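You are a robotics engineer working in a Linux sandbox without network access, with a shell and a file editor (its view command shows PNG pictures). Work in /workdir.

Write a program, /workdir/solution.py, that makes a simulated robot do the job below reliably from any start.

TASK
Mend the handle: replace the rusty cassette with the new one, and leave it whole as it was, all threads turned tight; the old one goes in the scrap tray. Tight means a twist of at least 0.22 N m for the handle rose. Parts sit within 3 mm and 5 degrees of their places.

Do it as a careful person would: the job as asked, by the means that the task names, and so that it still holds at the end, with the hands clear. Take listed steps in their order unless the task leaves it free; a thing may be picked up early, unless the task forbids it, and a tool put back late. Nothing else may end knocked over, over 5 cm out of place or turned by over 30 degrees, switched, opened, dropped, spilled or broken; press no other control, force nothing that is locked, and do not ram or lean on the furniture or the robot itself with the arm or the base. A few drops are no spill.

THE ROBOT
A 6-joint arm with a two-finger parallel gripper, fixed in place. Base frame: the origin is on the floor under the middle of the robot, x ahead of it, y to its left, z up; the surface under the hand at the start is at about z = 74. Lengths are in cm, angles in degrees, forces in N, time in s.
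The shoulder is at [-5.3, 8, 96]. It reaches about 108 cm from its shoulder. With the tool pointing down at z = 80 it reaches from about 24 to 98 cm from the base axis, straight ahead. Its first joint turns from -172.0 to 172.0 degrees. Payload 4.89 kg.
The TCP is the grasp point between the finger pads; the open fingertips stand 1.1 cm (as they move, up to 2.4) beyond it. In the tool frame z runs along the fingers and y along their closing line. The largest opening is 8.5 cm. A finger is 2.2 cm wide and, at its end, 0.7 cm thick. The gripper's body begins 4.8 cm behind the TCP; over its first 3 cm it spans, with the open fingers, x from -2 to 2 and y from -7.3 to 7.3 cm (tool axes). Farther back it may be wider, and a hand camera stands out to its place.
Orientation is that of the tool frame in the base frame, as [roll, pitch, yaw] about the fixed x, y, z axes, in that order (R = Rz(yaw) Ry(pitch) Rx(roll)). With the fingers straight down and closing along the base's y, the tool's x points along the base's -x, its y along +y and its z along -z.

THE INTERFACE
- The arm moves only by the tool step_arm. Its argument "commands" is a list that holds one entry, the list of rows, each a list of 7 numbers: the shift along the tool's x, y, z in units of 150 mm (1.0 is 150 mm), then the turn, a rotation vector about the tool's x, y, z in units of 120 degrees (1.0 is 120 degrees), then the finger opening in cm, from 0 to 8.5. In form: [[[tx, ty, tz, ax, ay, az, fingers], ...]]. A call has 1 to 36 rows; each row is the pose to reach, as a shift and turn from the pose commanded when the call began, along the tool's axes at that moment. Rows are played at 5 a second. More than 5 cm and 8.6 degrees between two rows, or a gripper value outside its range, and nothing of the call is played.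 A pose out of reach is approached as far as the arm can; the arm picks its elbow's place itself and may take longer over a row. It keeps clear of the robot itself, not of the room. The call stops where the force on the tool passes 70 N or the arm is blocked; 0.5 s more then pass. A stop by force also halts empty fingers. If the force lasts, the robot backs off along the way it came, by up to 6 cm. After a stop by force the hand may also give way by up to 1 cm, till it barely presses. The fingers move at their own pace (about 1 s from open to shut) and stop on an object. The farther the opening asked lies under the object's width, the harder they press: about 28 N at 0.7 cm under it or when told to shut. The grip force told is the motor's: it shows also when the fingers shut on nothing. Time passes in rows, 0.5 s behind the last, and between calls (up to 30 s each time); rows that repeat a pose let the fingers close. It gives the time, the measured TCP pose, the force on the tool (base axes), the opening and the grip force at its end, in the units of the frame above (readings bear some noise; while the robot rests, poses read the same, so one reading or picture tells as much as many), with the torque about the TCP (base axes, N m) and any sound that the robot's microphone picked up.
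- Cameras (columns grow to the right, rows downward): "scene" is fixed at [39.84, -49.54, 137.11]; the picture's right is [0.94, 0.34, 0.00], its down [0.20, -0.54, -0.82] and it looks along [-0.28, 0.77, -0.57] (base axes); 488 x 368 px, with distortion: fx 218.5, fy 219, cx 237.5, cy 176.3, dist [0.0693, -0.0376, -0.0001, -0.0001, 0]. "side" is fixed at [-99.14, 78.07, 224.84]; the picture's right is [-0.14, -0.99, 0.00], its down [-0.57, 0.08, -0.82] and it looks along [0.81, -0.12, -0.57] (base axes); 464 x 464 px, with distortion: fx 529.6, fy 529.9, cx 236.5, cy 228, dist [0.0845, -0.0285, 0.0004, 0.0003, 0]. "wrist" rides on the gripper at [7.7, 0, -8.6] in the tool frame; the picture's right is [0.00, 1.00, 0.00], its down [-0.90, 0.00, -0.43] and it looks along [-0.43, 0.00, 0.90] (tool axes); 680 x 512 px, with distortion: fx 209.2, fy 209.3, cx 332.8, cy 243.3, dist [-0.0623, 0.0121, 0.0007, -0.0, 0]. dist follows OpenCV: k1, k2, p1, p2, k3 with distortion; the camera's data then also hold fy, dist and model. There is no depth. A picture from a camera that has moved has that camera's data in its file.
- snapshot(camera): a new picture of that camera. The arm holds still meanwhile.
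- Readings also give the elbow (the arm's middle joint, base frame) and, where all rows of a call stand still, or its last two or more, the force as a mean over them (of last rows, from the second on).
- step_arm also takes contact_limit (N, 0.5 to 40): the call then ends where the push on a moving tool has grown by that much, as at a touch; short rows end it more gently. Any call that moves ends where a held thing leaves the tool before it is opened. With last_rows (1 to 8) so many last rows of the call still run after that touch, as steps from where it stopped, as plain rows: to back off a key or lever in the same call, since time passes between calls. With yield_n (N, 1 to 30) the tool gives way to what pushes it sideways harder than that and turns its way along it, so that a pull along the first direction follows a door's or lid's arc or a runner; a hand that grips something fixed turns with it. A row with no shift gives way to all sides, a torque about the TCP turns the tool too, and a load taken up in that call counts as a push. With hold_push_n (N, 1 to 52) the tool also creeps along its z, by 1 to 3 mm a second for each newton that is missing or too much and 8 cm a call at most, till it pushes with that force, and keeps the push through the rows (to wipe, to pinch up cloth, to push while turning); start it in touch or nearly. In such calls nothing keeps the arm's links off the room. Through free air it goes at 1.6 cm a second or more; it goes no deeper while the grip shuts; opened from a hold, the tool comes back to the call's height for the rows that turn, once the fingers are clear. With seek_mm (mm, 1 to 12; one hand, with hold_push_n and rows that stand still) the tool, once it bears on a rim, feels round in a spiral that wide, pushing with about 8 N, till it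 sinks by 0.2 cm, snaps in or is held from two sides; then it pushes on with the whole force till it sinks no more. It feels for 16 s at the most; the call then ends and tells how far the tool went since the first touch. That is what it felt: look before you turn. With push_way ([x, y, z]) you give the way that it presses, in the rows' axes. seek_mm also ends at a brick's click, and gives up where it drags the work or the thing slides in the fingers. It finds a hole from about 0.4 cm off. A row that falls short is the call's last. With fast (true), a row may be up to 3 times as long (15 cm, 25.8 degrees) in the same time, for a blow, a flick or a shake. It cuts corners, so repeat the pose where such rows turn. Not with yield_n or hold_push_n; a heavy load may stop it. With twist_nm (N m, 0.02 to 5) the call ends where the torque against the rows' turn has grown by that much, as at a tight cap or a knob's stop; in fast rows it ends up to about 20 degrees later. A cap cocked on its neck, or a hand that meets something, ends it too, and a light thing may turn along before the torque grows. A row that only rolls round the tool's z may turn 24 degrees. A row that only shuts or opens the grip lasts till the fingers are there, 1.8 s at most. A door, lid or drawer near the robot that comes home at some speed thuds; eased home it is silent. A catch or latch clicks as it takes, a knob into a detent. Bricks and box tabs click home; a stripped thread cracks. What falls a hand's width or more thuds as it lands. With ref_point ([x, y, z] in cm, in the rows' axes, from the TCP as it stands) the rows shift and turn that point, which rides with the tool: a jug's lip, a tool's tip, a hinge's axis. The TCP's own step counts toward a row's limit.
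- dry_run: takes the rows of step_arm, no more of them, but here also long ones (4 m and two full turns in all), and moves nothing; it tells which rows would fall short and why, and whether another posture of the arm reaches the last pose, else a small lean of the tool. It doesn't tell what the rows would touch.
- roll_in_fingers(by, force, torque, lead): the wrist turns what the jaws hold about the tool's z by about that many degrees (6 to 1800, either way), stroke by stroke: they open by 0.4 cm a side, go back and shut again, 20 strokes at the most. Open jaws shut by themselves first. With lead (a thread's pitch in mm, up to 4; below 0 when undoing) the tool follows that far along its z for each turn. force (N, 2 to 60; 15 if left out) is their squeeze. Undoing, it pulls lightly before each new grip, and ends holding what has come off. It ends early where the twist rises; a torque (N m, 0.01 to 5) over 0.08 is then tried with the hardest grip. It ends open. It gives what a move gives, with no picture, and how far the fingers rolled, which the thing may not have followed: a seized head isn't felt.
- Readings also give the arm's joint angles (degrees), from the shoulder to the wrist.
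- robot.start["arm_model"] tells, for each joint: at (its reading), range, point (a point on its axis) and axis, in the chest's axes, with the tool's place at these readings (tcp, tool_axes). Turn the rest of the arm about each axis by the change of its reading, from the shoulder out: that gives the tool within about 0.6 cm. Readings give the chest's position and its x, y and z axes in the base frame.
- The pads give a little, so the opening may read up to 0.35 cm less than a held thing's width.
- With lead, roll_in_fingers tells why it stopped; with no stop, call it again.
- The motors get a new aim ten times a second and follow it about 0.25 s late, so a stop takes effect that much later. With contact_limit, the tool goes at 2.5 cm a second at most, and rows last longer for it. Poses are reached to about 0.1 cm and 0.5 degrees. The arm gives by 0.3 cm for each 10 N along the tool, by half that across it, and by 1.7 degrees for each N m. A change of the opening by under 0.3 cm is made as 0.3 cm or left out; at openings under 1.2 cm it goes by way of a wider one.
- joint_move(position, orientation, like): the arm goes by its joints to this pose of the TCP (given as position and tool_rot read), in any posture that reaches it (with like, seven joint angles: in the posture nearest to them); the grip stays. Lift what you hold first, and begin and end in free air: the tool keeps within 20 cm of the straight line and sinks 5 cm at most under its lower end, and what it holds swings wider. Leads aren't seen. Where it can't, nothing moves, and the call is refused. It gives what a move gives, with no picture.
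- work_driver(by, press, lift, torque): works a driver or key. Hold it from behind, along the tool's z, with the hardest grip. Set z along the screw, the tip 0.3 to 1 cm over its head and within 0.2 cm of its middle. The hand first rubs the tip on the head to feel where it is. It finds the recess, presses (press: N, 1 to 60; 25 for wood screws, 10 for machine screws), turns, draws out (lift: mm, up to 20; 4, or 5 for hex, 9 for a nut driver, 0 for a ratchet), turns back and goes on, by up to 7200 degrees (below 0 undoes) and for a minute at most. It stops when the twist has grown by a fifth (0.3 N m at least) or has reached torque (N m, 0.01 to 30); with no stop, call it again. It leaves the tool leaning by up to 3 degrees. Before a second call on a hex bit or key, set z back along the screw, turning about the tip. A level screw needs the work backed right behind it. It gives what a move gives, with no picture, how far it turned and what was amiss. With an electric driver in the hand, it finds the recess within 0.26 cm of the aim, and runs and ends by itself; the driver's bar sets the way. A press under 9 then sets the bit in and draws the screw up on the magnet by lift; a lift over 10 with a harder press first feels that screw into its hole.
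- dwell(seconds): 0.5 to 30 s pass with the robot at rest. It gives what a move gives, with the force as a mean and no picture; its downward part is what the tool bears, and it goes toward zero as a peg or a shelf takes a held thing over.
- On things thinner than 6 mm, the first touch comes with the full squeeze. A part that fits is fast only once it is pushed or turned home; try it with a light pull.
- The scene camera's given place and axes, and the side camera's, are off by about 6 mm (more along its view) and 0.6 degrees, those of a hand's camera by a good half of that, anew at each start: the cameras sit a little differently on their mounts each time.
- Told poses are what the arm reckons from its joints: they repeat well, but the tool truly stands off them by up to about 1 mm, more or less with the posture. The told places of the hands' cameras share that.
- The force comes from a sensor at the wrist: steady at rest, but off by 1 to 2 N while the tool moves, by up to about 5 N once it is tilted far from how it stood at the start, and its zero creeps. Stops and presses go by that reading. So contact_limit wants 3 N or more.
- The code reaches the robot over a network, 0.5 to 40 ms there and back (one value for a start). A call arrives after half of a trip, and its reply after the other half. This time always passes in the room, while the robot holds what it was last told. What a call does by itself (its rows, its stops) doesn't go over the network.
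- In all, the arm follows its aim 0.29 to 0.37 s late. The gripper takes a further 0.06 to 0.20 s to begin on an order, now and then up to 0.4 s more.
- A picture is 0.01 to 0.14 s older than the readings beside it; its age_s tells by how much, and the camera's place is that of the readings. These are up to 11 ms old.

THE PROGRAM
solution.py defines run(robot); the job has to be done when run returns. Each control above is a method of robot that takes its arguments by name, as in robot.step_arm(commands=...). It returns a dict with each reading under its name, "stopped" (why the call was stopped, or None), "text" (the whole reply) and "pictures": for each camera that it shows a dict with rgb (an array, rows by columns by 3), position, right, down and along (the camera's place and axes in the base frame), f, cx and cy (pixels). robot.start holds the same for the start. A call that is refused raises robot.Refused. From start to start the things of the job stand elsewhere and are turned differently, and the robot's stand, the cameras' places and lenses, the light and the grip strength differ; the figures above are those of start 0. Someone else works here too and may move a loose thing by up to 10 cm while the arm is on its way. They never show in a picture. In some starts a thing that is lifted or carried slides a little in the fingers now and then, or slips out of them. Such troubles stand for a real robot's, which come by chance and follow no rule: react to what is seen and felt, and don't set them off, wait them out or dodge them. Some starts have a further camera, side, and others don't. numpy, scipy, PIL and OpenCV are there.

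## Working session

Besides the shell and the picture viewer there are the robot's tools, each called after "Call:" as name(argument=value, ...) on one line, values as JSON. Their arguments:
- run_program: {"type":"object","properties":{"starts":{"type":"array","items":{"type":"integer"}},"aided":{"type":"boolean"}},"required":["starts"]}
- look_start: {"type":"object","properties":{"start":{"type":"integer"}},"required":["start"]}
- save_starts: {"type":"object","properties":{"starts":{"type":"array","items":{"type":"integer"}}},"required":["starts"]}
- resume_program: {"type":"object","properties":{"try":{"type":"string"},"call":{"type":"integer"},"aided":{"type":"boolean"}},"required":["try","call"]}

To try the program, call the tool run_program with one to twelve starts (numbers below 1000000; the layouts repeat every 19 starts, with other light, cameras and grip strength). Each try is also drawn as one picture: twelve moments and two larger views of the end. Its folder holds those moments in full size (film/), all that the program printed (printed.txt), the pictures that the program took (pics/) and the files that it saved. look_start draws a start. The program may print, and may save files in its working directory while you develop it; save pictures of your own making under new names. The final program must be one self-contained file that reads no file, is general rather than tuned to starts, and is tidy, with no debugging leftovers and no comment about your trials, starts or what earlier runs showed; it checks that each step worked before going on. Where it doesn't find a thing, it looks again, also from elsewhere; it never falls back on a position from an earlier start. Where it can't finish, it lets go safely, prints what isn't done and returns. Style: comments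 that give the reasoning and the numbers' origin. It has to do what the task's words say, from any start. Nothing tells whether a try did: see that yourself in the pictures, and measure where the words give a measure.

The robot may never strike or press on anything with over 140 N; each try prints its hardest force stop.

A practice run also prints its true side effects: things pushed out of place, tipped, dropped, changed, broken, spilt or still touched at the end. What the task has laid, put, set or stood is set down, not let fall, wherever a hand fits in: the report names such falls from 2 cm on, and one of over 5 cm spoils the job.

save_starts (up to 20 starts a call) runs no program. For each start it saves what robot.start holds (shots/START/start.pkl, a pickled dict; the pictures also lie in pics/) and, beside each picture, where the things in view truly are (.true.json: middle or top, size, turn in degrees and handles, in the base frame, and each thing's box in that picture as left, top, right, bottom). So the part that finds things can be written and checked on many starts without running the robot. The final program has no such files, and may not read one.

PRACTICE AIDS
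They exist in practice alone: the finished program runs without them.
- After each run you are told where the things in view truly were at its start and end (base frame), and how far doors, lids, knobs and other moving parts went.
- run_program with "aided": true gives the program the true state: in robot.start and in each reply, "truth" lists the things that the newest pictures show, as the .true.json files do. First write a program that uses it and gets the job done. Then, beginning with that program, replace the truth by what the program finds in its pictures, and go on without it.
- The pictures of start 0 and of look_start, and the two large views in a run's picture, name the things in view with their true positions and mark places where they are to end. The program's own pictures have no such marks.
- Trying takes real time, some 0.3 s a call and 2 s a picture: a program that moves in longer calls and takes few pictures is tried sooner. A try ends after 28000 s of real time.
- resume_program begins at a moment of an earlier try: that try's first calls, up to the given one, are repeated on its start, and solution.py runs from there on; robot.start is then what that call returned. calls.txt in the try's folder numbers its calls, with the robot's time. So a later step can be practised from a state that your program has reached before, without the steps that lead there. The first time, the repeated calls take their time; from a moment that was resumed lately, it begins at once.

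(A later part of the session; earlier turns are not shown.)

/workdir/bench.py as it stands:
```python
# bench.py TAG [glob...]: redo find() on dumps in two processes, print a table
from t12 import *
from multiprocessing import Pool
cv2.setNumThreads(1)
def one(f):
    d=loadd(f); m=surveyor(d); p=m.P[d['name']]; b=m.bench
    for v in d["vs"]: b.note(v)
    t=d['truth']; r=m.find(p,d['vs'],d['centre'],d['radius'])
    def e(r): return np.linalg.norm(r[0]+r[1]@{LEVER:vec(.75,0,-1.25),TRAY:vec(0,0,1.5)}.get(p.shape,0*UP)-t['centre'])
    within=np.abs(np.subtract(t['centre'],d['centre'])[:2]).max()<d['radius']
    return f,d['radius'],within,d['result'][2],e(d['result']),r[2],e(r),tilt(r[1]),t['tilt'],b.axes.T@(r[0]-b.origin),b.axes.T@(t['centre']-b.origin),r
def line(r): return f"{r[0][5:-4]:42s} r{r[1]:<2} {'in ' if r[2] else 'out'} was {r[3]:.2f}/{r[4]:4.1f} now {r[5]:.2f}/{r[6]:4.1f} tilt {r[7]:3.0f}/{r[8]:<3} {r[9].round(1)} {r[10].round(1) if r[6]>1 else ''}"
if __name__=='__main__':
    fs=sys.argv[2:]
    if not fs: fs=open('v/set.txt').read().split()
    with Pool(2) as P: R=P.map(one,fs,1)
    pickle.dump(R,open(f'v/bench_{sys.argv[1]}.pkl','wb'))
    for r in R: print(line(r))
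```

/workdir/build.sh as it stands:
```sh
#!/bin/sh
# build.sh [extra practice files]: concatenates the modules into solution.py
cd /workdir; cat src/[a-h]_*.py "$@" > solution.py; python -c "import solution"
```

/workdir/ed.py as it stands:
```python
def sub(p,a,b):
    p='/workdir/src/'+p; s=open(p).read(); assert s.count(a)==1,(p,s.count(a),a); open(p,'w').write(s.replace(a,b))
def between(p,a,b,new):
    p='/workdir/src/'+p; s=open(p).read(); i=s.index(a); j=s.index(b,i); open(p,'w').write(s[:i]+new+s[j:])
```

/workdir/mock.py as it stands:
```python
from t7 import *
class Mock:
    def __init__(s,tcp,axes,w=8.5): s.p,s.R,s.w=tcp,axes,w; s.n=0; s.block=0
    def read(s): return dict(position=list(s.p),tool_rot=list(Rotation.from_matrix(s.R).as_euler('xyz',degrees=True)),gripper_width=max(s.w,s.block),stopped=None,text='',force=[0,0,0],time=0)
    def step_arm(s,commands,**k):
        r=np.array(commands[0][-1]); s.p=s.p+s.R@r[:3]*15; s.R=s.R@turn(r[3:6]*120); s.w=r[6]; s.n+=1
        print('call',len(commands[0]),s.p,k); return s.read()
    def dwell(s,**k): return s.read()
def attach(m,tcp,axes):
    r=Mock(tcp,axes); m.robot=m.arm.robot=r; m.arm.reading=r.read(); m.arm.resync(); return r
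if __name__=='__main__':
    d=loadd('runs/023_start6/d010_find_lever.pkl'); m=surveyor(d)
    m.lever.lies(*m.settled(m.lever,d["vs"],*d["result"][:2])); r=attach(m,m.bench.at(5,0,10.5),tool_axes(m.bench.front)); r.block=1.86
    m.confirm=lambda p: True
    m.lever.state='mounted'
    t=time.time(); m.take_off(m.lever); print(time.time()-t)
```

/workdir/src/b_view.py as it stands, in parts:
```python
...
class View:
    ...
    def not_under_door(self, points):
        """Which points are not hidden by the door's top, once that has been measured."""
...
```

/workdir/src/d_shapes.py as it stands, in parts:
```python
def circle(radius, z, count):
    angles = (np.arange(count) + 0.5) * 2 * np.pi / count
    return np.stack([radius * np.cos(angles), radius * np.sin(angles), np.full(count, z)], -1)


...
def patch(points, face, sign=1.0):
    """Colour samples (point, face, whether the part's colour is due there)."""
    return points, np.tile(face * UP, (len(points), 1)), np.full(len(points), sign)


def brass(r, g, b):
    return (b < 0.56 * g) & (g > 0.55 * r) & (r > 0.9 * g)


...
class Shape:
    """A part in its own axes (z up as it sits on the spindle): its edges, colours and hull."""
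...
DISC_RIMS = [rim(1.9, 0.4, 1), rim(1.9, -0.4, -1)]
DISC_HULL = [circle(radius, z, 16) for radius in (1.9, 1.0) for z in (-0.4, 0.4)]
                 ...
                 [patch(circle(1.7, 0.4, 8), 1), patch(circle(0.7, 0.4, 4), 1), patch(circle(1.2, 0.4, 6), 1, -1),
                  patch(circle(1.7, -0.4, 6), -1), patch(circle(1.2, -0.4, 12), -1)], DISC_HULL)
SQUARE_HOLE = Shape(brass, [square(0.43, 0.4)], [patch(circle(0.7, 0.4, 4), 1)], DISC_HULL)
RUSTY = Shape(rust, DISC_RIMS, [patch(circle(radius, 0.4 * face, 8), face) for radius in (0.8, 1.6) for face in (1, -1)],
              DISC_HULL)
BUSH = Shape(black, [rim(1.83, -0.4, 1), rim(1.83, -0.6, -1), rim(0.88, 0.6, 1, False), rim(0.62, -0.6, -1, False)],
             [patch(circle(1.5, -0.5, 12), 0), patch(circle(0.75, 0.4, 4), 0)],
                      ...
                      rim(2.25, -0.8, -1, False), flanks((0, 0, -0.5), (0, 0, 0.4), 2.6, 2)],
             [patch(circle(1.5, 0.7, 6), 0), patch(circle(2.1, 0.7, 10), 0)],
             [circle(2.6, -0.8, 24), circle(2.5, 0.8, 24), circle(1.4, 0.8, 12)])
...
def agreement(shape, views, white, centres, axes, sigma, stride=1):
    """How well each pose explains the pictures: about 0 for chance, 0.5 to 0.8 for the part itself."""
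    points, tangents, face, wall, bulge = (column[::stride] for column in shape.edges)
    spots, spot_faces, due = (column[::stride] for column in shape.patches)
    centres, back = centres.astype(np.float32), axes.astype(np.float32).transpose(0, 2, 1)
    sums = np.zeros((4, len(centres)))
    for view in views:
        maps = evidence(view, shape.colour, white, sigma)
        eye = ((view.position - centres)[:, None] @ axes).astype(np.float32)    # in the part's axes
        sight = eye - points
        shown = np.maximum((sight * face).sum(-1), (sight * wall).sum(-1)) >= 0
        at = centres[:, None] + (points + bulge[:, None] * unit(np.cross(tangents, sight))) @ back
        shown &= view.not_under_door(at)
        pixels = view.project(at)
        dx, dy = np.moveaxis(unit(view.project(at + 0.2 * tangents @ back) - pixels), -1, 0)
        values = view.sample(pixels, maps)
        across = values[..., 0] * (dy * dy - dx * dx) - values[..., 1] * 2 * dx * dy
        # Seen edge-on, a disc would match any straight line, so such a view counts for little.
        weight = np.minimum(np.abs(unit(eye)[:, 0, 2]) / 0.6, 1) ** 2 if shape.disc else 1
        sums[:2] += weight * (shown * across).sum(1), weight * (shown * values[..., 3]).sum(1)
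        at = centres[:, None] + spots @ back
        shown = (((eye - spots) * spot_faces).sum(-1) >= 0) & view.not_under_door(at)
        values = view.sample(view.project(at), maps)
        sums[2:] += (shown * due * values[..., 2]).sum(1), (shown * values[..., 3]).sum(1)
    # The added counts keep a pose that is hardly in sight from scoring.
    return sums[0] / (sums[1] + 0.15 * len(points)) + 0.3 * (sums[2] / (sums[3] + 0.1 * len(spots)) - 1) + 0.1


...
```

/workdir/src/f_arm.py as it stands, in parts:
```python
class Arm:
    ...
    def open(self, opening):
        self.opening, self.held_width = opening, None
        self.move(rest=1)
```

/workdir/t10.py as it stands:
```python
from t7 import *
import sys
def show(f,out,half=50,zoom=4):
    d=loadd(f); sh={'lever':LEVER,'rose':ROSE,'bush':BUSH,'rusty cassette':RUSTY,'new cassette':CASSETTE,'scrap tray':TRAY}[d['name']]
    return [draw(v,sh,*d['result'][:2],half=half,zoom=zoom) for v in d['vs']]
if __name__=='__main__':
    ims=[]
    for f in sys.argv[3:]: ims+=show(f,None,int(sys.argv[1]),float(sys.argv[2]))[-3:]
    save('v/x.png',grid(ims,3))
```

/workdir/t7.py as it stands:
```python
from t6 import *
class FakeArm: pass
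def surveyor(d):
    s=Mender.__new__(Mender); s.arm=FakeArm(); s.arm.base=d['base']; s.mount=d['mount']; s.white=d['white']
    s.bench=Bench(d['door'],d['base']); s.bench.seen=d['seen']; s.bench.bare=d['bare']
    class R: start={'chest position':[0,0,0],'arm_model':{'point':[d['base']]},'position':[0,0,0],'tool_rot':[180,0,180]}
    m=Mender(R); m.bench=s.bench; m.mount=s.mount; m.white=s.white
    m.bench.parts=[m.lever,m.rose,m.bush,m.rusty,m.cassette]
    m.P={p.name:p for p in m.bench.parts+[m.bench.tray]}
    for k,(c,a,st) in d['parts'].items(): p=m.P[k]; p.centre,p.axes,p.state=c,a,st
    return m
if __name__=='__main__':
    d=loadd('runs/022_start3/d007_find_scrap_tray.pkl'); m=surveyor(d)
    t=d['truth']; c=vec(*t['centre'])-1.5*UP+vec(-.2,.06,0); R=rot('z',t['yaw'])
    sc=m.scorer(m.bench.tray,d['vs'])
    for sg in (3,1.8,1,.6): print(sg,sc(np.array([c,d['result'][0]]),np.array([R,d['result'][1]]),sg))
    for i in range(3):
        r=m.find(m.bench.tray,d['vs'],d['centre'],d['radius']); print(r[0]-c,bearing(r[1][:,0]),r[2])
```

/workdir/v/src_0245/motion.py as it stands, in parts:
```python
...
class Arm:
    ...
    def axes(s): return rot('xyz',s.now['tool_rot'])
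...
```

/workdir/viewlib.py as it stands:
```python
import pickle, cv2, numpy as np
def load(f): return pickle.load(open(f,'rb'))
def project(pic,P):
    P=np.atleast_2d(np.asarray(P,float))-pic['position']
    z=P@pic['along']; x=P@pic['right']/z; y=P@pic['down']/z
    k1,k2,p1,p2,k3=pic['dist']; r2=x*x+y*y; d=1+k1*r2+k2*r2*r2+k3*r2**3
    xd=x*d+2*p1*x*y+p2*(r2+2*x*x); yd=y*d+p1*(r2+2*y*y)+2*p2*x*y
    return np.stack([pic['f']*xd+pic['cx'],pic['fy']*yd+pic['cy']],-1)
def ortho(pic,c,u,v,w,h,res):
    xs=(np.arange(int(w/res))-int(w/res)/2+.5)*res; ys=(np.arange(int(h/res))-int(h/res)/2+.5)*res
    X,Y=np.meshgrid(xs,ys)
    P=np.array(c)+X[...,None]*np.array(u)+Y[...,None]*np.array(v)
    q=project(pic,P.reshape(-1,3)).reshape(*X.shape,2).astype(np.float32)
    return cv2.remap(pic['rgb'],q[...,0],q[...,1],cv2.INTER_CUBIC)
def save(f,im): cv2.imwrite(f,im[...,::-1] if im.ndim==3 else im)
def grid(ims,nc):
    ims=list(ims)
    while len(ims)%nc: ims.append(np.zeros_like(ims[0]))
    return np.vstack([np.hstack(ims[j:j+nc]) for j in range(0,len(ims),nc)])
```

```bash
cd /workdir && cp -r src v/src_0320 && cat dev.py t12.py | head -80; ls runs/028_start6 runs/028_start10 runs/028_start8 | head -120; ls v/bench_*
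```

```text
import glob as _g
for _f in sorted(_g.glob('/workdir/src/[a-h]_*.py')): exec(open(_f).read())
import pickle,json,glob,time,os
from viewlib import save,grid,load
np.set_printoptions(suppress=True,precision=2,linewidth=170)
def mk(d,mount=np.zeros(6)):
    if isinstance(d,str): d=load(d)
    v=View(d['pic'],(np.array(d['pos']),rot('xyz',d['rot']),d['w']),mount); v.truth={o['name']:o for o in d.get('truth',[])}; return v
def true_door(v):
    r=v.truth['handle rose']; c=np.array(r['centre'][:2])
    if abs(r['yaw']+45)<1: c=np.round(c/.70711)*.70711
    return vec(*c,78.4,r['yaw'])
def draw(v,shape,c,R,im=None,half=60,zoom=3,at=None):
    P,T,f,w,b=shape.edges; eye=(v.position-c)@R; sight=eye-P
    shown=np.maximum((sight*f).sum(-1),(sight*w).sum(-1))>=0
    px=v.project(c+(P+b[:,None]*unit(np.cross(T,sight)))@R.T)[shown]
    m=np.round(v.project(c+R@shape.hull.mean(0) if at is None else at)).astype(int)
    im=np.pad(v.picture['rgb'],((300,300),(300,300),(0,0)))
    m=np.clip(m,-200,700)
    im=cv2.resize(np.ascontiguousarray(im[m[1]+300-half:m[1]+300+half,m[0]+300-half:m[0]+300+half]),None,fx=zoom,fy=zoom,interpolation=cv2.INTER_CUBIC)
    if im.shape[:2]!=(int(2*half*zoom),)*2: im=np.zeros((int(2*half*zoom),)*2+(3,),np.uint8)
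    for q in (px-m+half+.5)*zoom-.5: cv2.circle(im,tuple(np.round(q).astype(int)),1,(0,0,255),-1)
    return im
def white_of(vs,d):
    P=d[:3]+level_grid((4,0),5.5,.5,0).reshape(-1,3)*(1.7,1,1)@rot('z',d[3]).T
    return np.median(np.concatenate([v.colours(P)[v.sees(P)] for v in vs]),0)
SH={'handle rose':ROSE,'nylon bush':BUSH,'cassette':CASSETTE,'rusty cassette':RUSTY,'door lever':LEVER}
from t7 import *
import sys,resource
def terr(m,part,t,c,A):
    c=c+A@{LEVER:vec(.75,0,-1.25),TRAY:vec(0,0,1.5)}.get(part.shape,0*UP)
    return f"err {m.bench.axes.T@(c-t['centre'])} tilt {tilt(A):.0f}/{t['tilt']}"
def redo(f,n=1):
    d=loadd(f); m=surveyor(d); p=m.P[d['name']]
    for v in d["vs"]: m.bench.note(v)
    for i in range(n):
        t=time.time(); r=m.find(p,d['vs'],d['centre'],d['radius'])
        print(f[5:],d['radius'],f"was {d['result'][2]:.2f} now {r[2]:.2f}",m.bench.axes.T@(r[0]-m.bench.origin),d['truth'] and terr(m,p,d['truth'],*r[:2]),f'{time.time()-t:.0f}s')
if __name__=='__main__':
    for f in sys.argv[1:]: redo(f)
    print(resource.getrusage(resource.RUSAGE_SELF).ru_maxrss/1024)
runs/028_start10:
calls.txt
d010_confirm_lever.pkl
d014_yaw_new_cassette.pkl
d017_find_new_cassette.pkl
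d021_find_new_cassette.pkl
d022_yaw_new_cassette.pkl
d027_find_bush.pkl
d032_find_rose.pkl
d035_find_rose.pkl
d038_yaw_new_cassette.pkl
d041_find_new_cassette.pkl
d045_find_new_cassette.pkl
d050_find_new_cassette.pkl
d054_find_new_cassette.pkl
d059_find_new_cassette.pkl
d063_find_new_cassette.pkl
d067_find_new_cassette.pkl
d070_find_new_cassette.pkl
d071_yaw_new_cassette.pkl
d076_find_bush.pkl
d080_find_bush.pkl
d085_find_rose.pkl
d088_find_rose.pkl
film
film.png
pics
printed.txt
solution.py

runs/028_start6:
calls.txt
d010_confirm_lever.pkl
d014_yaw_new_cassette.pkl
d017_find_new_cassette.pkl
d018_yaw_new_cassette.pkl
d023_find_bush.pkl
d026_find_bush.pkl
d031_find_rose.pkl
d035_find_rose.pkl
d038_find_rose.pkl
d041_yaw_new_cassette.pkl
d044_find_new_cassette.pkl
d045_yaw_new_cassette.pkl
d050_find_bush.pkl
d054_find_bush.pkl
d057_find_bush.pkl
d062_find_rose.pkl
d066_find_rose.pkl
d071_find_rose.pkl
d075_find_rose.pkl
d079_find_rose.pkl
d084_find_rose.pkl
d088_find_rose.pkl
d091_find_rose.pkl
d095_find_rose.pkl
d099_find_rose.pkl
d104_find_rose.pkl
d108_find_rose.pkl
d112_find_rose.pkl
d117_find_rose.pkl
d121_find_rose.pkl
d125_find_rose.pkl
d128_find_rose.pkl
d132_find_rose.pkl
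d136_find_rose.pkl
d141_find_rose.pkl
d145_find_rose.pkl
d149_find_rose.pkl
d154_find_rose.pkl
d158_find_rose.pkl
d162_find_rose.pkl
d165_find_rose.pkl
d169_find_rose.pkl
d173_find_rose.pkl
d178_find_rose.pkl
d182_find_rose.pkl
d186_find_rose.pkl
d191_find_rose.pkl
d195_find_rose.pkl
d199_find_rose.pkl
d202_find_rose.pkl
d206_find_rose.pkl
d210_find_rose.pkl
d215_find_rose.pkl
d219_find_rose.pkl
d223_find_rose.pkl
d228_find_rose.pkl
d231_find_rose.pkl
d235_find_rose.pkl
d239_find_rose.pkl
d244_find_rose.pkl
d248_find_rose.pkl
d252_find_rose.pkl
d257_find_rose.pkl
d261_find_rose.pkl
d264_find_rose.pkl
d268_find_rose.pkl
d272_find_rose.pkl
d277_find_rose.pkl
d281_find_rose.pkl
d285_find_rose.pkl
d290_find_rose.pkl
d294_find_rose.pkl
film
film.png
pics
printed.txt
solution.py

runs/028_start8:
calls.txt
d010_confirm_lever.pkl
d016_find_bush.pkl
d020_find_bush.pkl
d025_find_rose.pkl
d028_find_rose.pkl
d031_yaw_new_cassette.pkl
d034_find_new_cassette.pkl
film
v/bench_a.pkl
```

```bash
cd /workdir && cat > v/set2.txt <<EOF
$(ls runs/028_start6/d0[3-9]*_find_rose.pkl runs/028_start6/d2[0-4]*_find_rose.pkl runs/028_start10/d0[2-7]*_find_*.pkl runs/028_start8/d0*find*.pkl)
EOF
wc -l v/set2.txt; time python bench.py old2 $(cat v/set2.txt) > v/old2.txt; cat v/old2.txt
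```

```text
43 v/set2.txt
028_start10/d021_find_new_cassette         r4  in  was 0.65/ 0.1 now 0.65/ 0.1 tilt   2/0   [-10.6  -8.5  -4.1] 
028_start10/d027_find_bush                 r18 in  was 0.81/ 0.2 now 0.81/ 0.2 tilt   1/0   [3.1 3.8 0.5] 
028_start10/d032_find_rose                 r18 in  was 0.65/ 0.3 now 0.64/ 0.3 tilt 163/164 [-3.9  0.4  1.6] 
028_start10/d035_find_rose                 r18 in  was 0.85/ 0.2 now 0.85/ 0.2 tilt   4/0   [  3.2 -18.4  -3.6] 
028_start10/d041_find_new_cassette         r18 in  was 0.30/ 0.1 now 0.30/ 0.1 tilt 108/90  [ 19.4 -15.5  -2.4] 
028_start10/d045_find_new_cassette         r4  in  was 0.35/ 0.3 now 0.35/ 0.3 tilt  88/90  [ 19.7 -15.3  -2.5] 
028_start10/d050_find_new_cassette         r38 in  was 0.08/25.0 now 0.39/ 0.4 tilt  90/90  [ 19.8 -15.4  -2.7] 
028_start10/d054_find_new_cassette         r4  out was 0.08/24.9 now 0.08/25.0 tilt   0/90  [ 0.1 -0.   0.8] [ 19.4 -15.5  -2.6]
028_start10/d059_find_new_cassette         r38 in  was 0.05/26.0 now 0.37/ 0.4 tilt  92/90  [ 19.8 -15.4  -2.7] 
028_start10/d063_find_new_cassette         r4  out was 0.04/24.9 now 0.03/24.9 tilt   0/90  [ 0.1 -0.   0.8] [ 19.4 -15.5  -2.6]
028_start10/d067_find_new_cassette         r4  out was 0.06/24.1 now 0.04/24.3 tilt  43/90  [1.8 0.8 1.6] [ 19.4 -15.5  -2.6]
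028_start10/d070_find_new_cassette         r18 in  was 0.76/ 0.3 now 0.76/ 0.2 tilt   5/0   [  4.1 -17.3  -3.9] 
028_start10/d076_find_bush                 r18 in  was 0.66/ 0.2 now 0.66/ 0.2 tilt   4/0   [ -6.6 -18.4  -3.7] 
028_start6/d031_find_rose                  r18 in  was 0.53/ 0.3 now 0.54/ 0.3 tilt 178/180 [22.8 13.  -3.3] 
028_start6/d035_find_rose                  r4  in  was 0.57/ 0.1 now 0.57/ 0.1 tilt 179/180 [22.9 13.  -3.6] 
028_start6/d038_find_rose                  r18 in  was 0.83/ 0.1 now 0.83/ 0.2 tilt   4/0   [  1.9 -18.7  -3.5] 
028_start6/d062_find_rose                  r18 in  was 0.30/11.3 now 0.29/11.3 tilt  72/90  [ 8.7 -4.7  2.5] [  0.  -10.6  -1.8]
028_start6/d066_find_rose                  r4  out was 0.19/12.1 now 0.19/12.1 tilt 139/90  [ 9.  -3.9  2.7] [  0.  -10.6  -1.8]
028_start6/d071_find_rose                  r38 in  was 0.23/ 8.4 now 0.22/ 8.3 tilt 166/90  [-3.3 -3.6  1.2] [  0.  -10.6  -1.8]
028_start6/d075_find_rose                  r4  out was 0.17/11.6 now 0.19/11.1 tilt  35/90  [ 0.9 -0.3  2.2] [  0.  -10.6  -1.8]
028_start6/d079_find_rose                  r4  out was 0.16/11.3 now 0.24/11.2 tilt 152/90  [ 3.8 -0.6  1.7] [  0.  -10.6  -1.8]
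028_start6/d084_find_rose                  r38 in  was 0.23/15.8 now 0.27/ 8.7 tilt 170/90  [-3.7 -3.4  1.4] [  0.  -10.6  -1.8]
028_start6/d088_find_rose                  r4  out was 0.20/12.9 now 0.20/12.9 tilt 132/90  [ 9.3 -3.   3.1] [  0.  -10.6  -1.8]
028_start6/d091_find_rose                  r18 in  was 0.25/12.6 now 0.25/13.0 tilt  90/90  [ 9.8 -3.3  2.5] [  0.  -10.6  -1.8]
028_start6/d095_find_rose                  r4  out was 0.20/12.1 now 0.19/12.6 tilt 133/90  [ 9.2 -3.4  3. ] [  0.  -10.6  -1.8]
028_start6/d099_find_rose                  r4  in  was 0.20/ 0.2 now 0.20/ 0.2 tilt  90/90  [ -0.  -10.7  -1.6] 
028_start6/d202_find_rose                  r18 in  was 0.24/15.2 now 0.24/14.4 tilt  88/90  [10.5 -3.1  4.6] [  0.  -10.6  -1.8]
028_start6/d206_find_rose                  r4  out was 0.20/12.8 now 0.20/12.9 tilt 132/90  [ 9.5 -3.5  3.3] [  0.  -10.6  -1.8]
028_start6/d210_find_rose                  r4  in  was 0.20/ 0.2 now 0.20/ 0.2 tilt  90/90  [  0.  -10.6  -1.6] 
028_start6/d215_find_rose                  r38 in  was 0.22/ 8.3 now 0.23/ 8.3 tilt 166/90  [-3.4 -3.6  1.2] [  0.  -10.6  -1.8]
028_start6/d219_find_rose                  r4  out was 0.18/ 9.8 now 0.18/ 9.8 tilt 108/90  [ 1.2 -2.5  3.6] [  0.  -10.6  -1.8]
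028_start6/d223_find_rose                  r4  out was 0.20/10.4 now 0.20/11.1 tilt 148/90  [ 3.3 -0.6  1.7] [  0.  -10.6  -1.8]
028_start6/d228_find_rose                  r38 in  was 0.21/16.8 now 0.26/ 8.3 tilt 166/90  [-3.3 -3.7  1.3] [  0.  -10.6  -1.8]
028_start6/d231_find_rose                  r18 in  was 0.25/13.1 now 0.25/13.1 tilt  99/90  [10.  -3.3  2.6] [  0.  -10.6  -1.8]
028_start6/d235_find_rose                  r4  out was 0.21/12.0 now 0.20/12.4 tilt 133/90  [ 9.2 -3.7  3. ] [  0.  -10.6  -1.8]
028_start6/d239_find_rose                  r4  in  was 0.18/ 0.2 now 0.18/ 0.2 tilt  90/90  [ -0.  -10.6  -1.6] 
028_start6/d244_find_rose                  r38 in  was 0.19/ 9.3 now 0.20/15.8 tilt 120/90  [10.9 -0.9  4.2] [  0.  -10.6  -1.8]
028_start6/d248_find_rose                  r4  out was 0.20/ 9.9 now 0.21/10.8 tilt  29/90  [ 2.  -0.9  2.7] [  0.  -10.6  -1.8]
028_start8/d016_find_bush                  r18 in  was 0.63/ 0.1 now 0.64/ 0.1 tilt   3/0   [16.3 -7.5 -3.8] 
028_start8/d020_find_bush                  r4  in  was 0.53/ 0.1 now 0.53/ 0.2 tilt   5/0   [16.3 -7.5 -3.8] 
028_start8/d025_find_rose                  r18 in  was 0.86/ 0.2 now 0.86/ 0.1 tilt 179/180 [ 16.4 -11.   -3.5] 
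028_start8/d028_find_rose                  r18 in  was 0.82/ 0.2 now 0.82/ 0.2 tilt   3/0   [  1.9 -16.7  -3.5] 
028_start8/d034_find_new_cassette          r18 in  was 0.71/ 0.3 now 0.71/ 0.2 tilt   5/0   [16.6  1.5 -3.8] 
real	1m53.699s
user	3m40.741s
sys	0m2.921s
```

```bash
cd /workdir && python - <<'EOF'
from ed import *
sub('d_shapes.py','''def brass(r, g, b):''','''def band(radius):
    """Colour samples round a disc's side."""
    return circle(radius, 0, 16), circle(1, 0, 16), np.ones(16)


def brass(r, g, b):''')
sub('d_shapes.py','''patch(circle(1.7, -0.4, 6), -1), patch(circle(1.2, -0.4, 12), -1)], DISC_HULL)''','''patch(circle(1.7, -0.4, 6), -1), patch(circle(1.2, -0.4, 12), -1), band(1.9)], DISC_HULL)''')
sub('d_shapes.py','''RUSTY = Shape(rust, DISC_RIMS, [patch(circle(radius, 0.4 * face, 8), face) for radius in (0.8, 1.6) for face in (1, -1)],
              DISC_HULL)''','''RUSTY = Shape(rust, DISC_RIMS,
              [patch(circle(radius, 0.4 * face, 8), face) for radius in (0.8, 1.6) for face in (1, -1)] + [band(1.9)],
              DISC_HULL)''')
sub('d_shapes.py','''             [patch(circle(1.5, 0.7, 6), 0), patch(circle(2.1, 0.7, 10), 0)],''','''             [patch(circle(radius, 0.7, 8), face) for radius in (1.5, 2.1) for face in (1, -1)] + [band(2.6)],''')
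sub('d_shapes.py','''        shown = (((eye - spots) * spot_faces).sum(-1) >= 0) & view.not_under_door(at)
''','''        shown = (((eye - spots) * spot_faces).sum(-1) >= 0) & view.not_under_door(at)
        if shape.disc:      # a face that does not look up mirrors the table's green
            shown &= axes[:, 2] @ spot_faces.T >= 0.4 * np.linalg.norm(spot_faces, axis=-1)
''')
EOF
time python bench.py new2 $(cat v/set2.txt) > v/new2.txt; cat v/new2.txt
```

```text
028_start10/d021_find_new_cassette         r4  in  was 0.65/ 0.1 now 0.65/ 0.1 tilt   2/0   [-10.6  -8.5  -4.1] 
028_start10/d027_find_bush                 r18 in  was 0.81/ 0.2 now 0.81/ 0.2 tilt   1/0   [3.1 3.8 0.5] 
028_start10/d032_find_rose                 r18 in  was 0.65/ 0.3 now 0.63/ 0.3 tilt 163/164 [-3.9  0.4  1.6] 
028_start10/d035_find_rose                 r18 in  was 0.85/ 0.2 now 0.83/ 0.2 tilt   4/0   [  3.2 -18.4  -3.6] 
028_start10/d041_find_new_cassette         r18 in  was 0.30/ 0.1 now 0.31/ 0.3 tilt  94/90  [ 19.6 -15.3  -2.7] 
028_start10/d045_find_new_cassette         r4  in  was 0.35/ 0.3 now 0.52/ 0.3 tilt  89/90  [ 19.7 -15.4  -2.6] 
028_start10/d050_find_new_cassette         r38 in  was 0.08/25.0 now 0.41/ 0.3 tilt  89/90  [ 19.7 -15.5  -2.5] 
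028_start10/d054_find_new_cassette         r4  out was 0.08/24.9 now 0.09/24.9 tilt   0/90  [ 0.1 -0.   0.8] [ 19.4 -15.5  -2.6]
028_start10/d059_find_new_cassette         r38 in  was 0.05/26.0 now 0.38/ 0.2 tilt  92/90  [ 19.5 -15.5  -2.4] 
028_start10/d063_find_new_cassette         r4  out was 0.04/24.9 now 0.03/24.9 tilt   0/90  [ 0.1 -0.   0.8] [ 19.4 -15.5  -2.6]
028_start10/d067_find_new_cassette         r4  out was 0.06/24.1 now 0.10/24.0 tilt  40/90  [2.2 0.8 1.5] [ 19.4 -15.5  -2.6]
028_start10/d070_find_new_cassette         r18 in  was 0.76/ 0.3 now 0.75/ 0.3 tilt   4/0   [  4.1 -17.3  -3.9] 
028_start10/d076_find_bush                 r18 in  was 0.66/ 0.2 now 0.66/ 0.2 tilt   4/0   [ -6.6 -18.4  -3.7] 
028_start6/d031_find_rose                  r18 in  was 0.53/ 0.3 now 0.55/ 0.3 tilt 179/180 [22.8 13.  -3.3] 
028_start6/d035_find_rose                  r4  in  was 0.57/ 0.1 now 0.58/ 0.1 tilt 178/180 [22.9 13.  -3.6] 
028_start6/d038_find_rose                  r18 in  was 0.83/ 0.1 now 0.81/ 0.1 tilt   4/0   [  1.9 -18.7  -3.6] 
028_start6/d062_find_rose                  r18 in  was 0.30/11.3 now 0.27/ 7.9 tilt   4/90  [-3.6 -4.1  1. ] [  0.  -10.6  -1.8]
028_start6/d066_find_rose                  r4  out was 0.19/12.1 now 0.18/12.1 tilt 139/90  [ 9.  -3.9  2.8] [  0.  -10.6  -1.8]
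028_start6/d071_find_rose                  r38 in  was 0.23/ 8.4 now 0.34/ 0.2 tilt  91/90  [  0.1 -10.6  -1.7] 
028_start6/d075_find_rose                  r4  out was 0.17/11.6 now 0.15/11.7 tilt  36/90  [0.8 0.4 2.2] [  0.  -10.6  -1.8]
028_start6/d079_find_rose                  r4  out was 0.16/11.3 now 0.11/11.2 tilt 142/90  [ 2.8 -0.3  1.7] [  0.  -10.6  -1.8]
028_start6/d084_find_rose                  r38 in  was 0.23/15.8 now 0.31/ 0.4 tilt  80/90  [  0.2 -10.3  -1.8] 
028_start6/d088_find_rose                  r4  out was 0.20/12.9 now 0.19/13.4 tilt 136/90  [ 9.3 -2.2  2.9] [  0.  -10.6  -1.8]
028_start6/d091_find_rose                  r18 in  was 0.25/12.6 now 0.19/13.8 tilt  90/90  [ 9.8 -1.9  2.5] [  0.  -10.6  -1.8]
028_start6/d095_find_rose                  r4  out was 0.20/12.1 now 0.19/11.8 tilt  53/90  [ 8.6 -3.6  2.4] [  0.  -10.6  -1.8]
028_start6/d099_find_rose                  r4  in  was 0.20/ 0.2 now 0.47/ 0.1 tilt  90/90  [ -0.1 -10.6  -1.9] 
028_start6/d202_find_rose                  r18 in  was 0.24/15.2 now 0.20/13.0 tilt  92/90  [ 9.9 -3.3  2.6] [  0.  -10.6  -1.8]
028_start6/d206_find_rose                  r4  out was 0.20/12.8 now 0.18/11.4 tilt 136/90  [ 8.2 -3.7  2.2] [  0.  -10.6  -1.8]
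028_start6/d210_find_rose                  r4  in  was 0.20/ 0.2 now 0.47/ 0.1 tilt  90/90  [  0.  -10.5  -1.9] 
028_start6/d215_find_rose                  r38 in  was 0.22/ 8.3 now 0.36/ 0.2 tilt  91/90  [  0.1 -10.7  -1.7] 
028_start6/d219_find_rose                  r4  out was 0.18/ 9.8 now 0.15/ 8.5 tilt 161/90  [-4.  -3.9  1.5] [  0.  -10.6  -1.8]
028_start6/d223_find_rose                  r4  out was 0.20/10.4 now 0.12/11.4 tilt 143/90  [ 3.1 -0.2  1.9] [  0.  -10.6  -1.8]
028_start6/d228_find_rose                  r38 in  was 0.21/16.8 now 0.32/ 0.2 tilt  91/90  [  0.1 -10.7  -1.7] 
028_start6/d231_find_rose                  r18 in  was 0.25/13.1 now 0.19/ 0.1 tilt  96/90  [  0.  -10.5  -1.9] 
028_start6/d235_find_rose                  r4  out was 0.21/12.0 now 0.18/12.0 tilt  53/90  [ 8.6 -3.3  2.4] [  0.  -10.6  -1.8]
028_start6/d239_find_rose                  r4  in  was 0.18/ 0.2 now 0.45/ 0.1 tilt  91/90  [  0.1 -10.5  -1.9] 
028_start6/d244_find_rose                  r38 in  was 0.19/ 9.3 now 0.33/ 0.1 tilt  91/90  [  0.1 -10.6  -1.7] 
028_start6/d248_find_rose                  r4  out was 0.20/ 9.9 now 0.16/11.7 tilt  34/90  [1.  0.4 2. ] [  0.  -10.6  -1.8]
028_start8/d016_find_bush                  r18 in  was 0.63/ 0.1 now 0.63/ 0.1 tilt   4/0   [16.3 -7.5 -3.8] 
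028_start8/d020_find_bush                  r4  in  was 0.53/ 0.1 now 0.53/ 0.1 tilt   4/0   [16.3 -7.5 -3.8] 
028_start8/d025_find_rose                  r18 in  was 0.86/ 0.2 now 0.84/ 0.1 tilt 178/180 [ 16.4 -11.   -3.5] 
028_start8/d028_find_rose                  r18 in  was 0.82/ 0.2 now 0.81/ 0.2 tilt   6/0   [  1.9 -16.7  -3.5] 
028_start8/d034_find_new_cassette          r18 in  was 0.71/ 0.3 now 0.70/ 0.3 tilt   3/0   [16.6  1.5 -3.7] 
real	2m9.132s
user	4m9.754s
sys	0m3.474s
```

```bash
cd /workdir && time python bench.py b > v/b.txt; python - <<'EOF'
import pickle
from dev import *
A={r[0]:r for r in pickle.load(open('v/bench_a.pkl','rb'))}; B=pickle.load(open('v/bench_b.pkl','rb'))
for r in B:
    a=A.get(r[0])
    if a is None: continue
    flag = '!!' if (r[6]>1)!=(a[6]>1) or abs(r[5]-a[5])>.06 else ''
    if flag or (r[6]>1 and r[5]>.28) or (r[6]<1 and r[5]<.42): print(f"{r[0][5:-4]:42s} {r[1]} {r[2]} was {a[5]:.2f}/{a[6]:4.1f} now {r[5]:.2f}/{r[6]:4.1f} tilt {r[7]:.0f}/{r[8]} {flag}")
EOF
```

```text
023_start18/d025_find_new_cassette         38 True was 0.33/ 0.2 now 0.32/ 0.2 tilt 12/0 
023_start2/d010_find_lever                 14 True was 0.40/ 1.6 now 0.40/ 1.6 tilt 23/28 
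025_start0/d040_find_rose                  18 True was 0.44/ 0.2 now 0.39/ 0.4 tilt 134/146 
025_start0/d048_find_rose                  38 True was 0.46/ 0.1 now 0.41/ 0.1 tilt 147/146 
025_start0/d057_find_rose                  18 True was 0.39/ 0.2 now 0.39/ 0.2 tilt 146/146 
025_start1/d041_find_rose                  18 True was 0.88/15.2 now 0.86/15.3 tilt 179/180 
025_start17/d039_find_rose                 38 True was 0.32/ 0.1 now 0.42/ 0.1 tilt 90/90 !!
025_start17/d062_find_rose                 38 True was 0.35/ 0.2 now 0.42/ 0.1 tilt 90/90 !!
025_start18/d110_find_rose                 38 True was 0.19/27.1 now 0.37/ 0.2 tilt 88/90 !!
025_start18/d133_find_rose                 38 True was 0.21/27.3 now 0.38/ 0.2 tilt 89/90 !!
025_start18/d139_find_rose                 38 True was 0.20/27.0 now 0.39/ 0.1 tilt 89/90 !!
025_start18/d145_find_rose                 38 True was 0.21/27.5 now 0.38/ 0.2 tilt 89/90 !!
025_start18/d159_find_rose                 38 True was 0.29/23.8 now 0.36/ 0.1 tilt 88/90 !!
025_start6/d026_find_rose                  18 True was 0.28/14.1 now 0.24/ 0.2 tilt 92/90 !!
025_start9/d072_find_new_cassette          38 True was 0.20/ 0.7 now 0.21/ 0.8 tilt 7/180 
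025_start0/d051_find_rose                  6 False was 0.10/19.9 now -0.01/19.9 tilt 93/146 !!
025_start18/d116_find_rose                 4 False was 0.32/21.9 now 0.26/21.9 tilt 144/90 !!
025_start9/d086_find_new_cassette          6 True was 0.26/ 0.3 now 0.25/ 0.3 tilt 169/180 
025_start9/d083_find_new_cassette          38 True was 0.23/ 0.3 now 0.22/ 0.2 tilt 174/180 
025_start9/d061_find_new_cassette          18 True was 0.27/ 0.2 now 0.28/ 0.2 tilt 171/180 
real	3m57.995s
user	7m44.544s
sys	0m5.494s
```

```bash
cd /workdir && grep -E "start9/d0(61|86)|start1/d041" v/b.txt; python t10.py 45 4 runs/025_start9/d061_find_new_cassette.pkl runs/025_start9/d086_find_new_cassette.pkl
```

```text
025_start1/d041_find_rose                  r18 in  was 0.88/15.2 now 0.86/15.3 tilt 179/180 [  3.8 -17.3  -3.5] [ 5.1 -2.8  0.8]
025_start9/d086_find_new_cassette          r6  in  was 0.25/ 0.3 now 0.25/ 0.3 tilt 169/180 [  4.  -17.5  -3.8] 
025_start9/d061_find_new_cassette          r18 in  was 0.27/ 0.2 now 0.28/ 0.2 tilt 171/180 [  3.9 -17.4  -3.9] 
```

View /workdir/v/x.png

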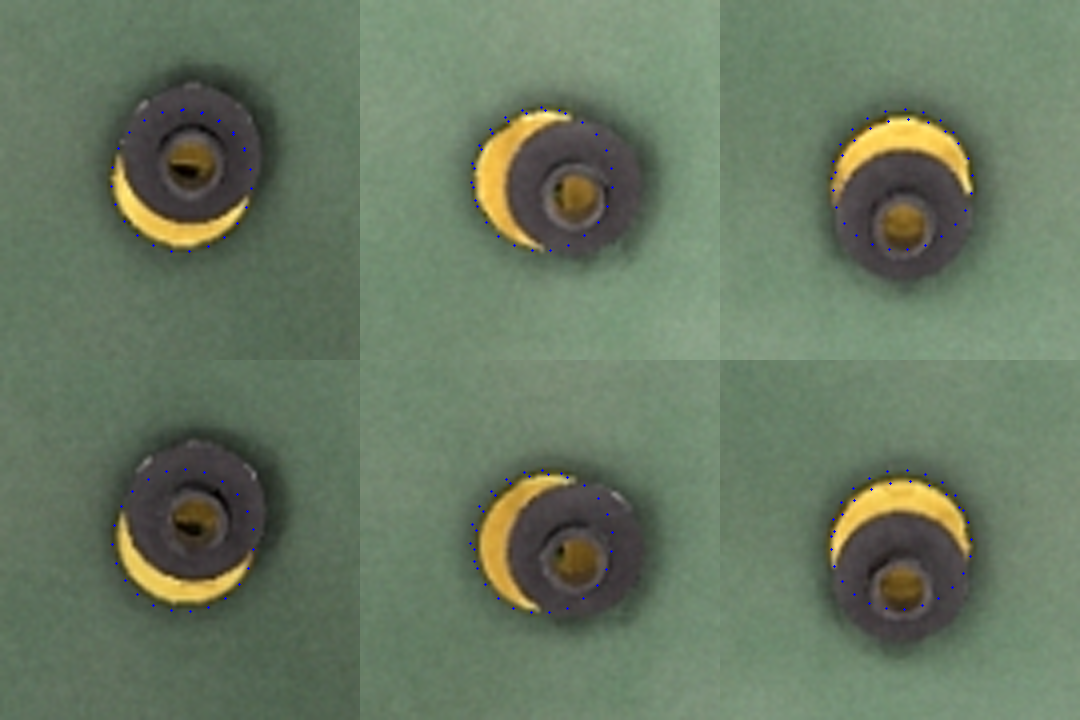

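```bash
cd /workdir && tail -20 runs/028_start8/printed.txt; cat t17.py; python t10.py 110 1.6 runs/028_start8/d034_find_new_cassette.pkl
```

```text
  [33s #7] door [26.77 79.17 78.41] 314.9 mount [ 0.05 -0.06  0.55 -0.57  0.25 -0.3 ] [-0.13 -0.03  0.01]
  [33s #7] find scrap tray r 38 [21.29  8.97 -4.4 ] tilt 0 score 0.68 err [-0.12 -0.23  0.01] tilt 0/0 7s
  [33s #7] find new cassette r 38 [25.78 -8.08 -4.05] tilt 1 score 0.51 err [-0.11 -0.09 -0.04] tilt 1/0 6s
  [202s #13] took bush [  0. -40.  -0.] held [0.81 0.   2.4 ] tcp [-3.58 -4.6   2.88] [-0.7, -0.4, 1.8] 1.76
  [219s] TOSS bush [ 13.14 -13.44   1.11]
  [234s #16] find bush r 18 [16.28 -7.46 -3.8 ] tilt 4 score 0.63 err [-0.06 -0.1   0.01] tilt 4/0 3s
  [248s #20] find bush r 4 [16.32 -7.48 -3.82] tilt 4 score 0.53 err [-0.02 -0.12 -0.01] tilt 4/0 4s
RIGHTED bush
  [296s #22] took rose [ 75. -40.  -0.] held [ 0.59 -0.    1.69] tcp [ 6.73 -0.25  2.49] [0.4, 0.6, 1.8] 5.12
  [308s] TOSS rose [17.88 -9.29  0.97]
  [324s #25] find rose r 18 [ 16.45 -11.    -3.48] tilt 178 score 0.86 err [-0.03 -0.1   0.13] tilt 178/180 4s
  [339s #25] took rose [ -5. -50.   0.] held [0.9  0.   1.26] tcp [ 16.46 -11.39  -2.09] [-0.9, -0.5, 1.1] 5.15
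   laid rose tilt 60 [  3.84 -17.39  -1.68]
  [367s #28] find rose r 18 [  1.86 -16.67  -3.46] tilt 6 score 0.82 err [-0.06 -0.1   0.15] tilt 6/0 4s
RIGHTED rose
   yaw err 0.9
  [410s #31] took new cassette [  0. -40.  -0.] held [0.74 0.   2.12] tcp [25.87 -8.85 -1.89] [-1.3, -0.1, 1.4] 3.81
  [424s] TOSS new cassette [16.69  1.64  3.8 ]
  [438s #34] find new cassette r 18 [16.61  1.52 -3.71] tilt 5 score 0.71 err [-0.07 -0.1   0.29] tilt 5/0 3s
FAILED new cassette Failed('the new cassette lies where the hand cannot take it')
# share of flat places round the door where no grasp is found
import sys
from mock import *
from multiprocessing import Pool
def one(f):
    d=loadd(f); m=surveyor(d); b=m.bench; attach(m,b.at(5,0,10.5),tool_axes(b.front))
    m.lever.lies(b.at(*m.lever.park,.95),rot('z',b.front)); m.rose.lies(b.at(*m.rose.park,.8),np.eye(3)); m.bush.lies(b.at(*m.bush.park,.6),np.eye(3)); m.rusty.state='lost'; m.cassette.state='lost'
    out=[]
    for p in (m.cassette,m.bush,m.rose):
        keep=p.centre,p.axes,p.state
        g=b.ground(p,supports=True); rows=[]
        for y in np.arange(12,-14.1,-1.3):
            row=''
            for x in np.arange(-12,22.1,1.3):
                c=b.at(x,y,0); c[2]=0; hull=placed(p.shape.hull,c,np.eye(3)); h=g(hull)
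                if np.ptp(h)>.25 or g(c)>h.max()+.1: row+=' '; continue
                c[2]=h.max()-p.shape.hull[:,2].min(); p.lies(c,np.eye(3))
                t,a,co,_=m.true_grasps(p)
                if m.choose(p,t,a,co,p.width,2.) is not None: row+='.'; continue
                t,a,co,w=m.makeshift_grasps(p); row+='m' if m.choose(p,t,a,co,w,2.) is not None else 'X'
            rows.append(row)
        out.append(rows); p.centre,p.axes,p.state=keep
    return f+'\n'+'\n'.join(' | '.join(r) for r in zip(*out))
if __name__=='__main__':
    with Pool(2) as P:
        for r in P.map(one,sys.argv[1:],1): print(r)
```

View /workdir/v/x.png

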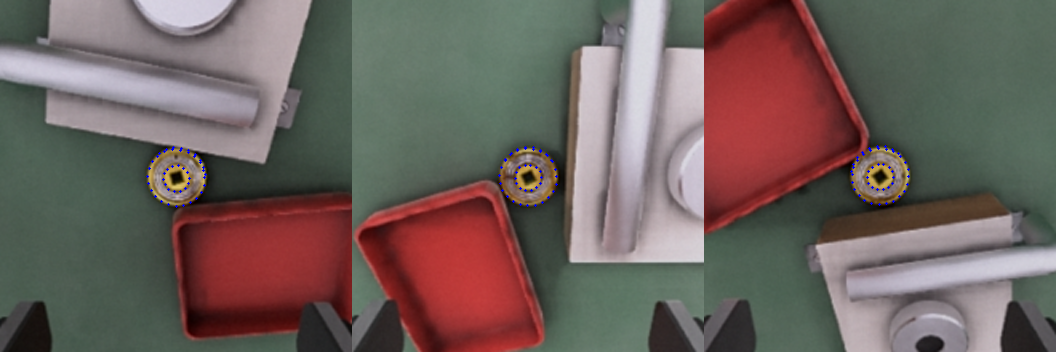

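```bash
cd /workdir && ./build.sh src/z_debug.py
```

```text
(no output)
```

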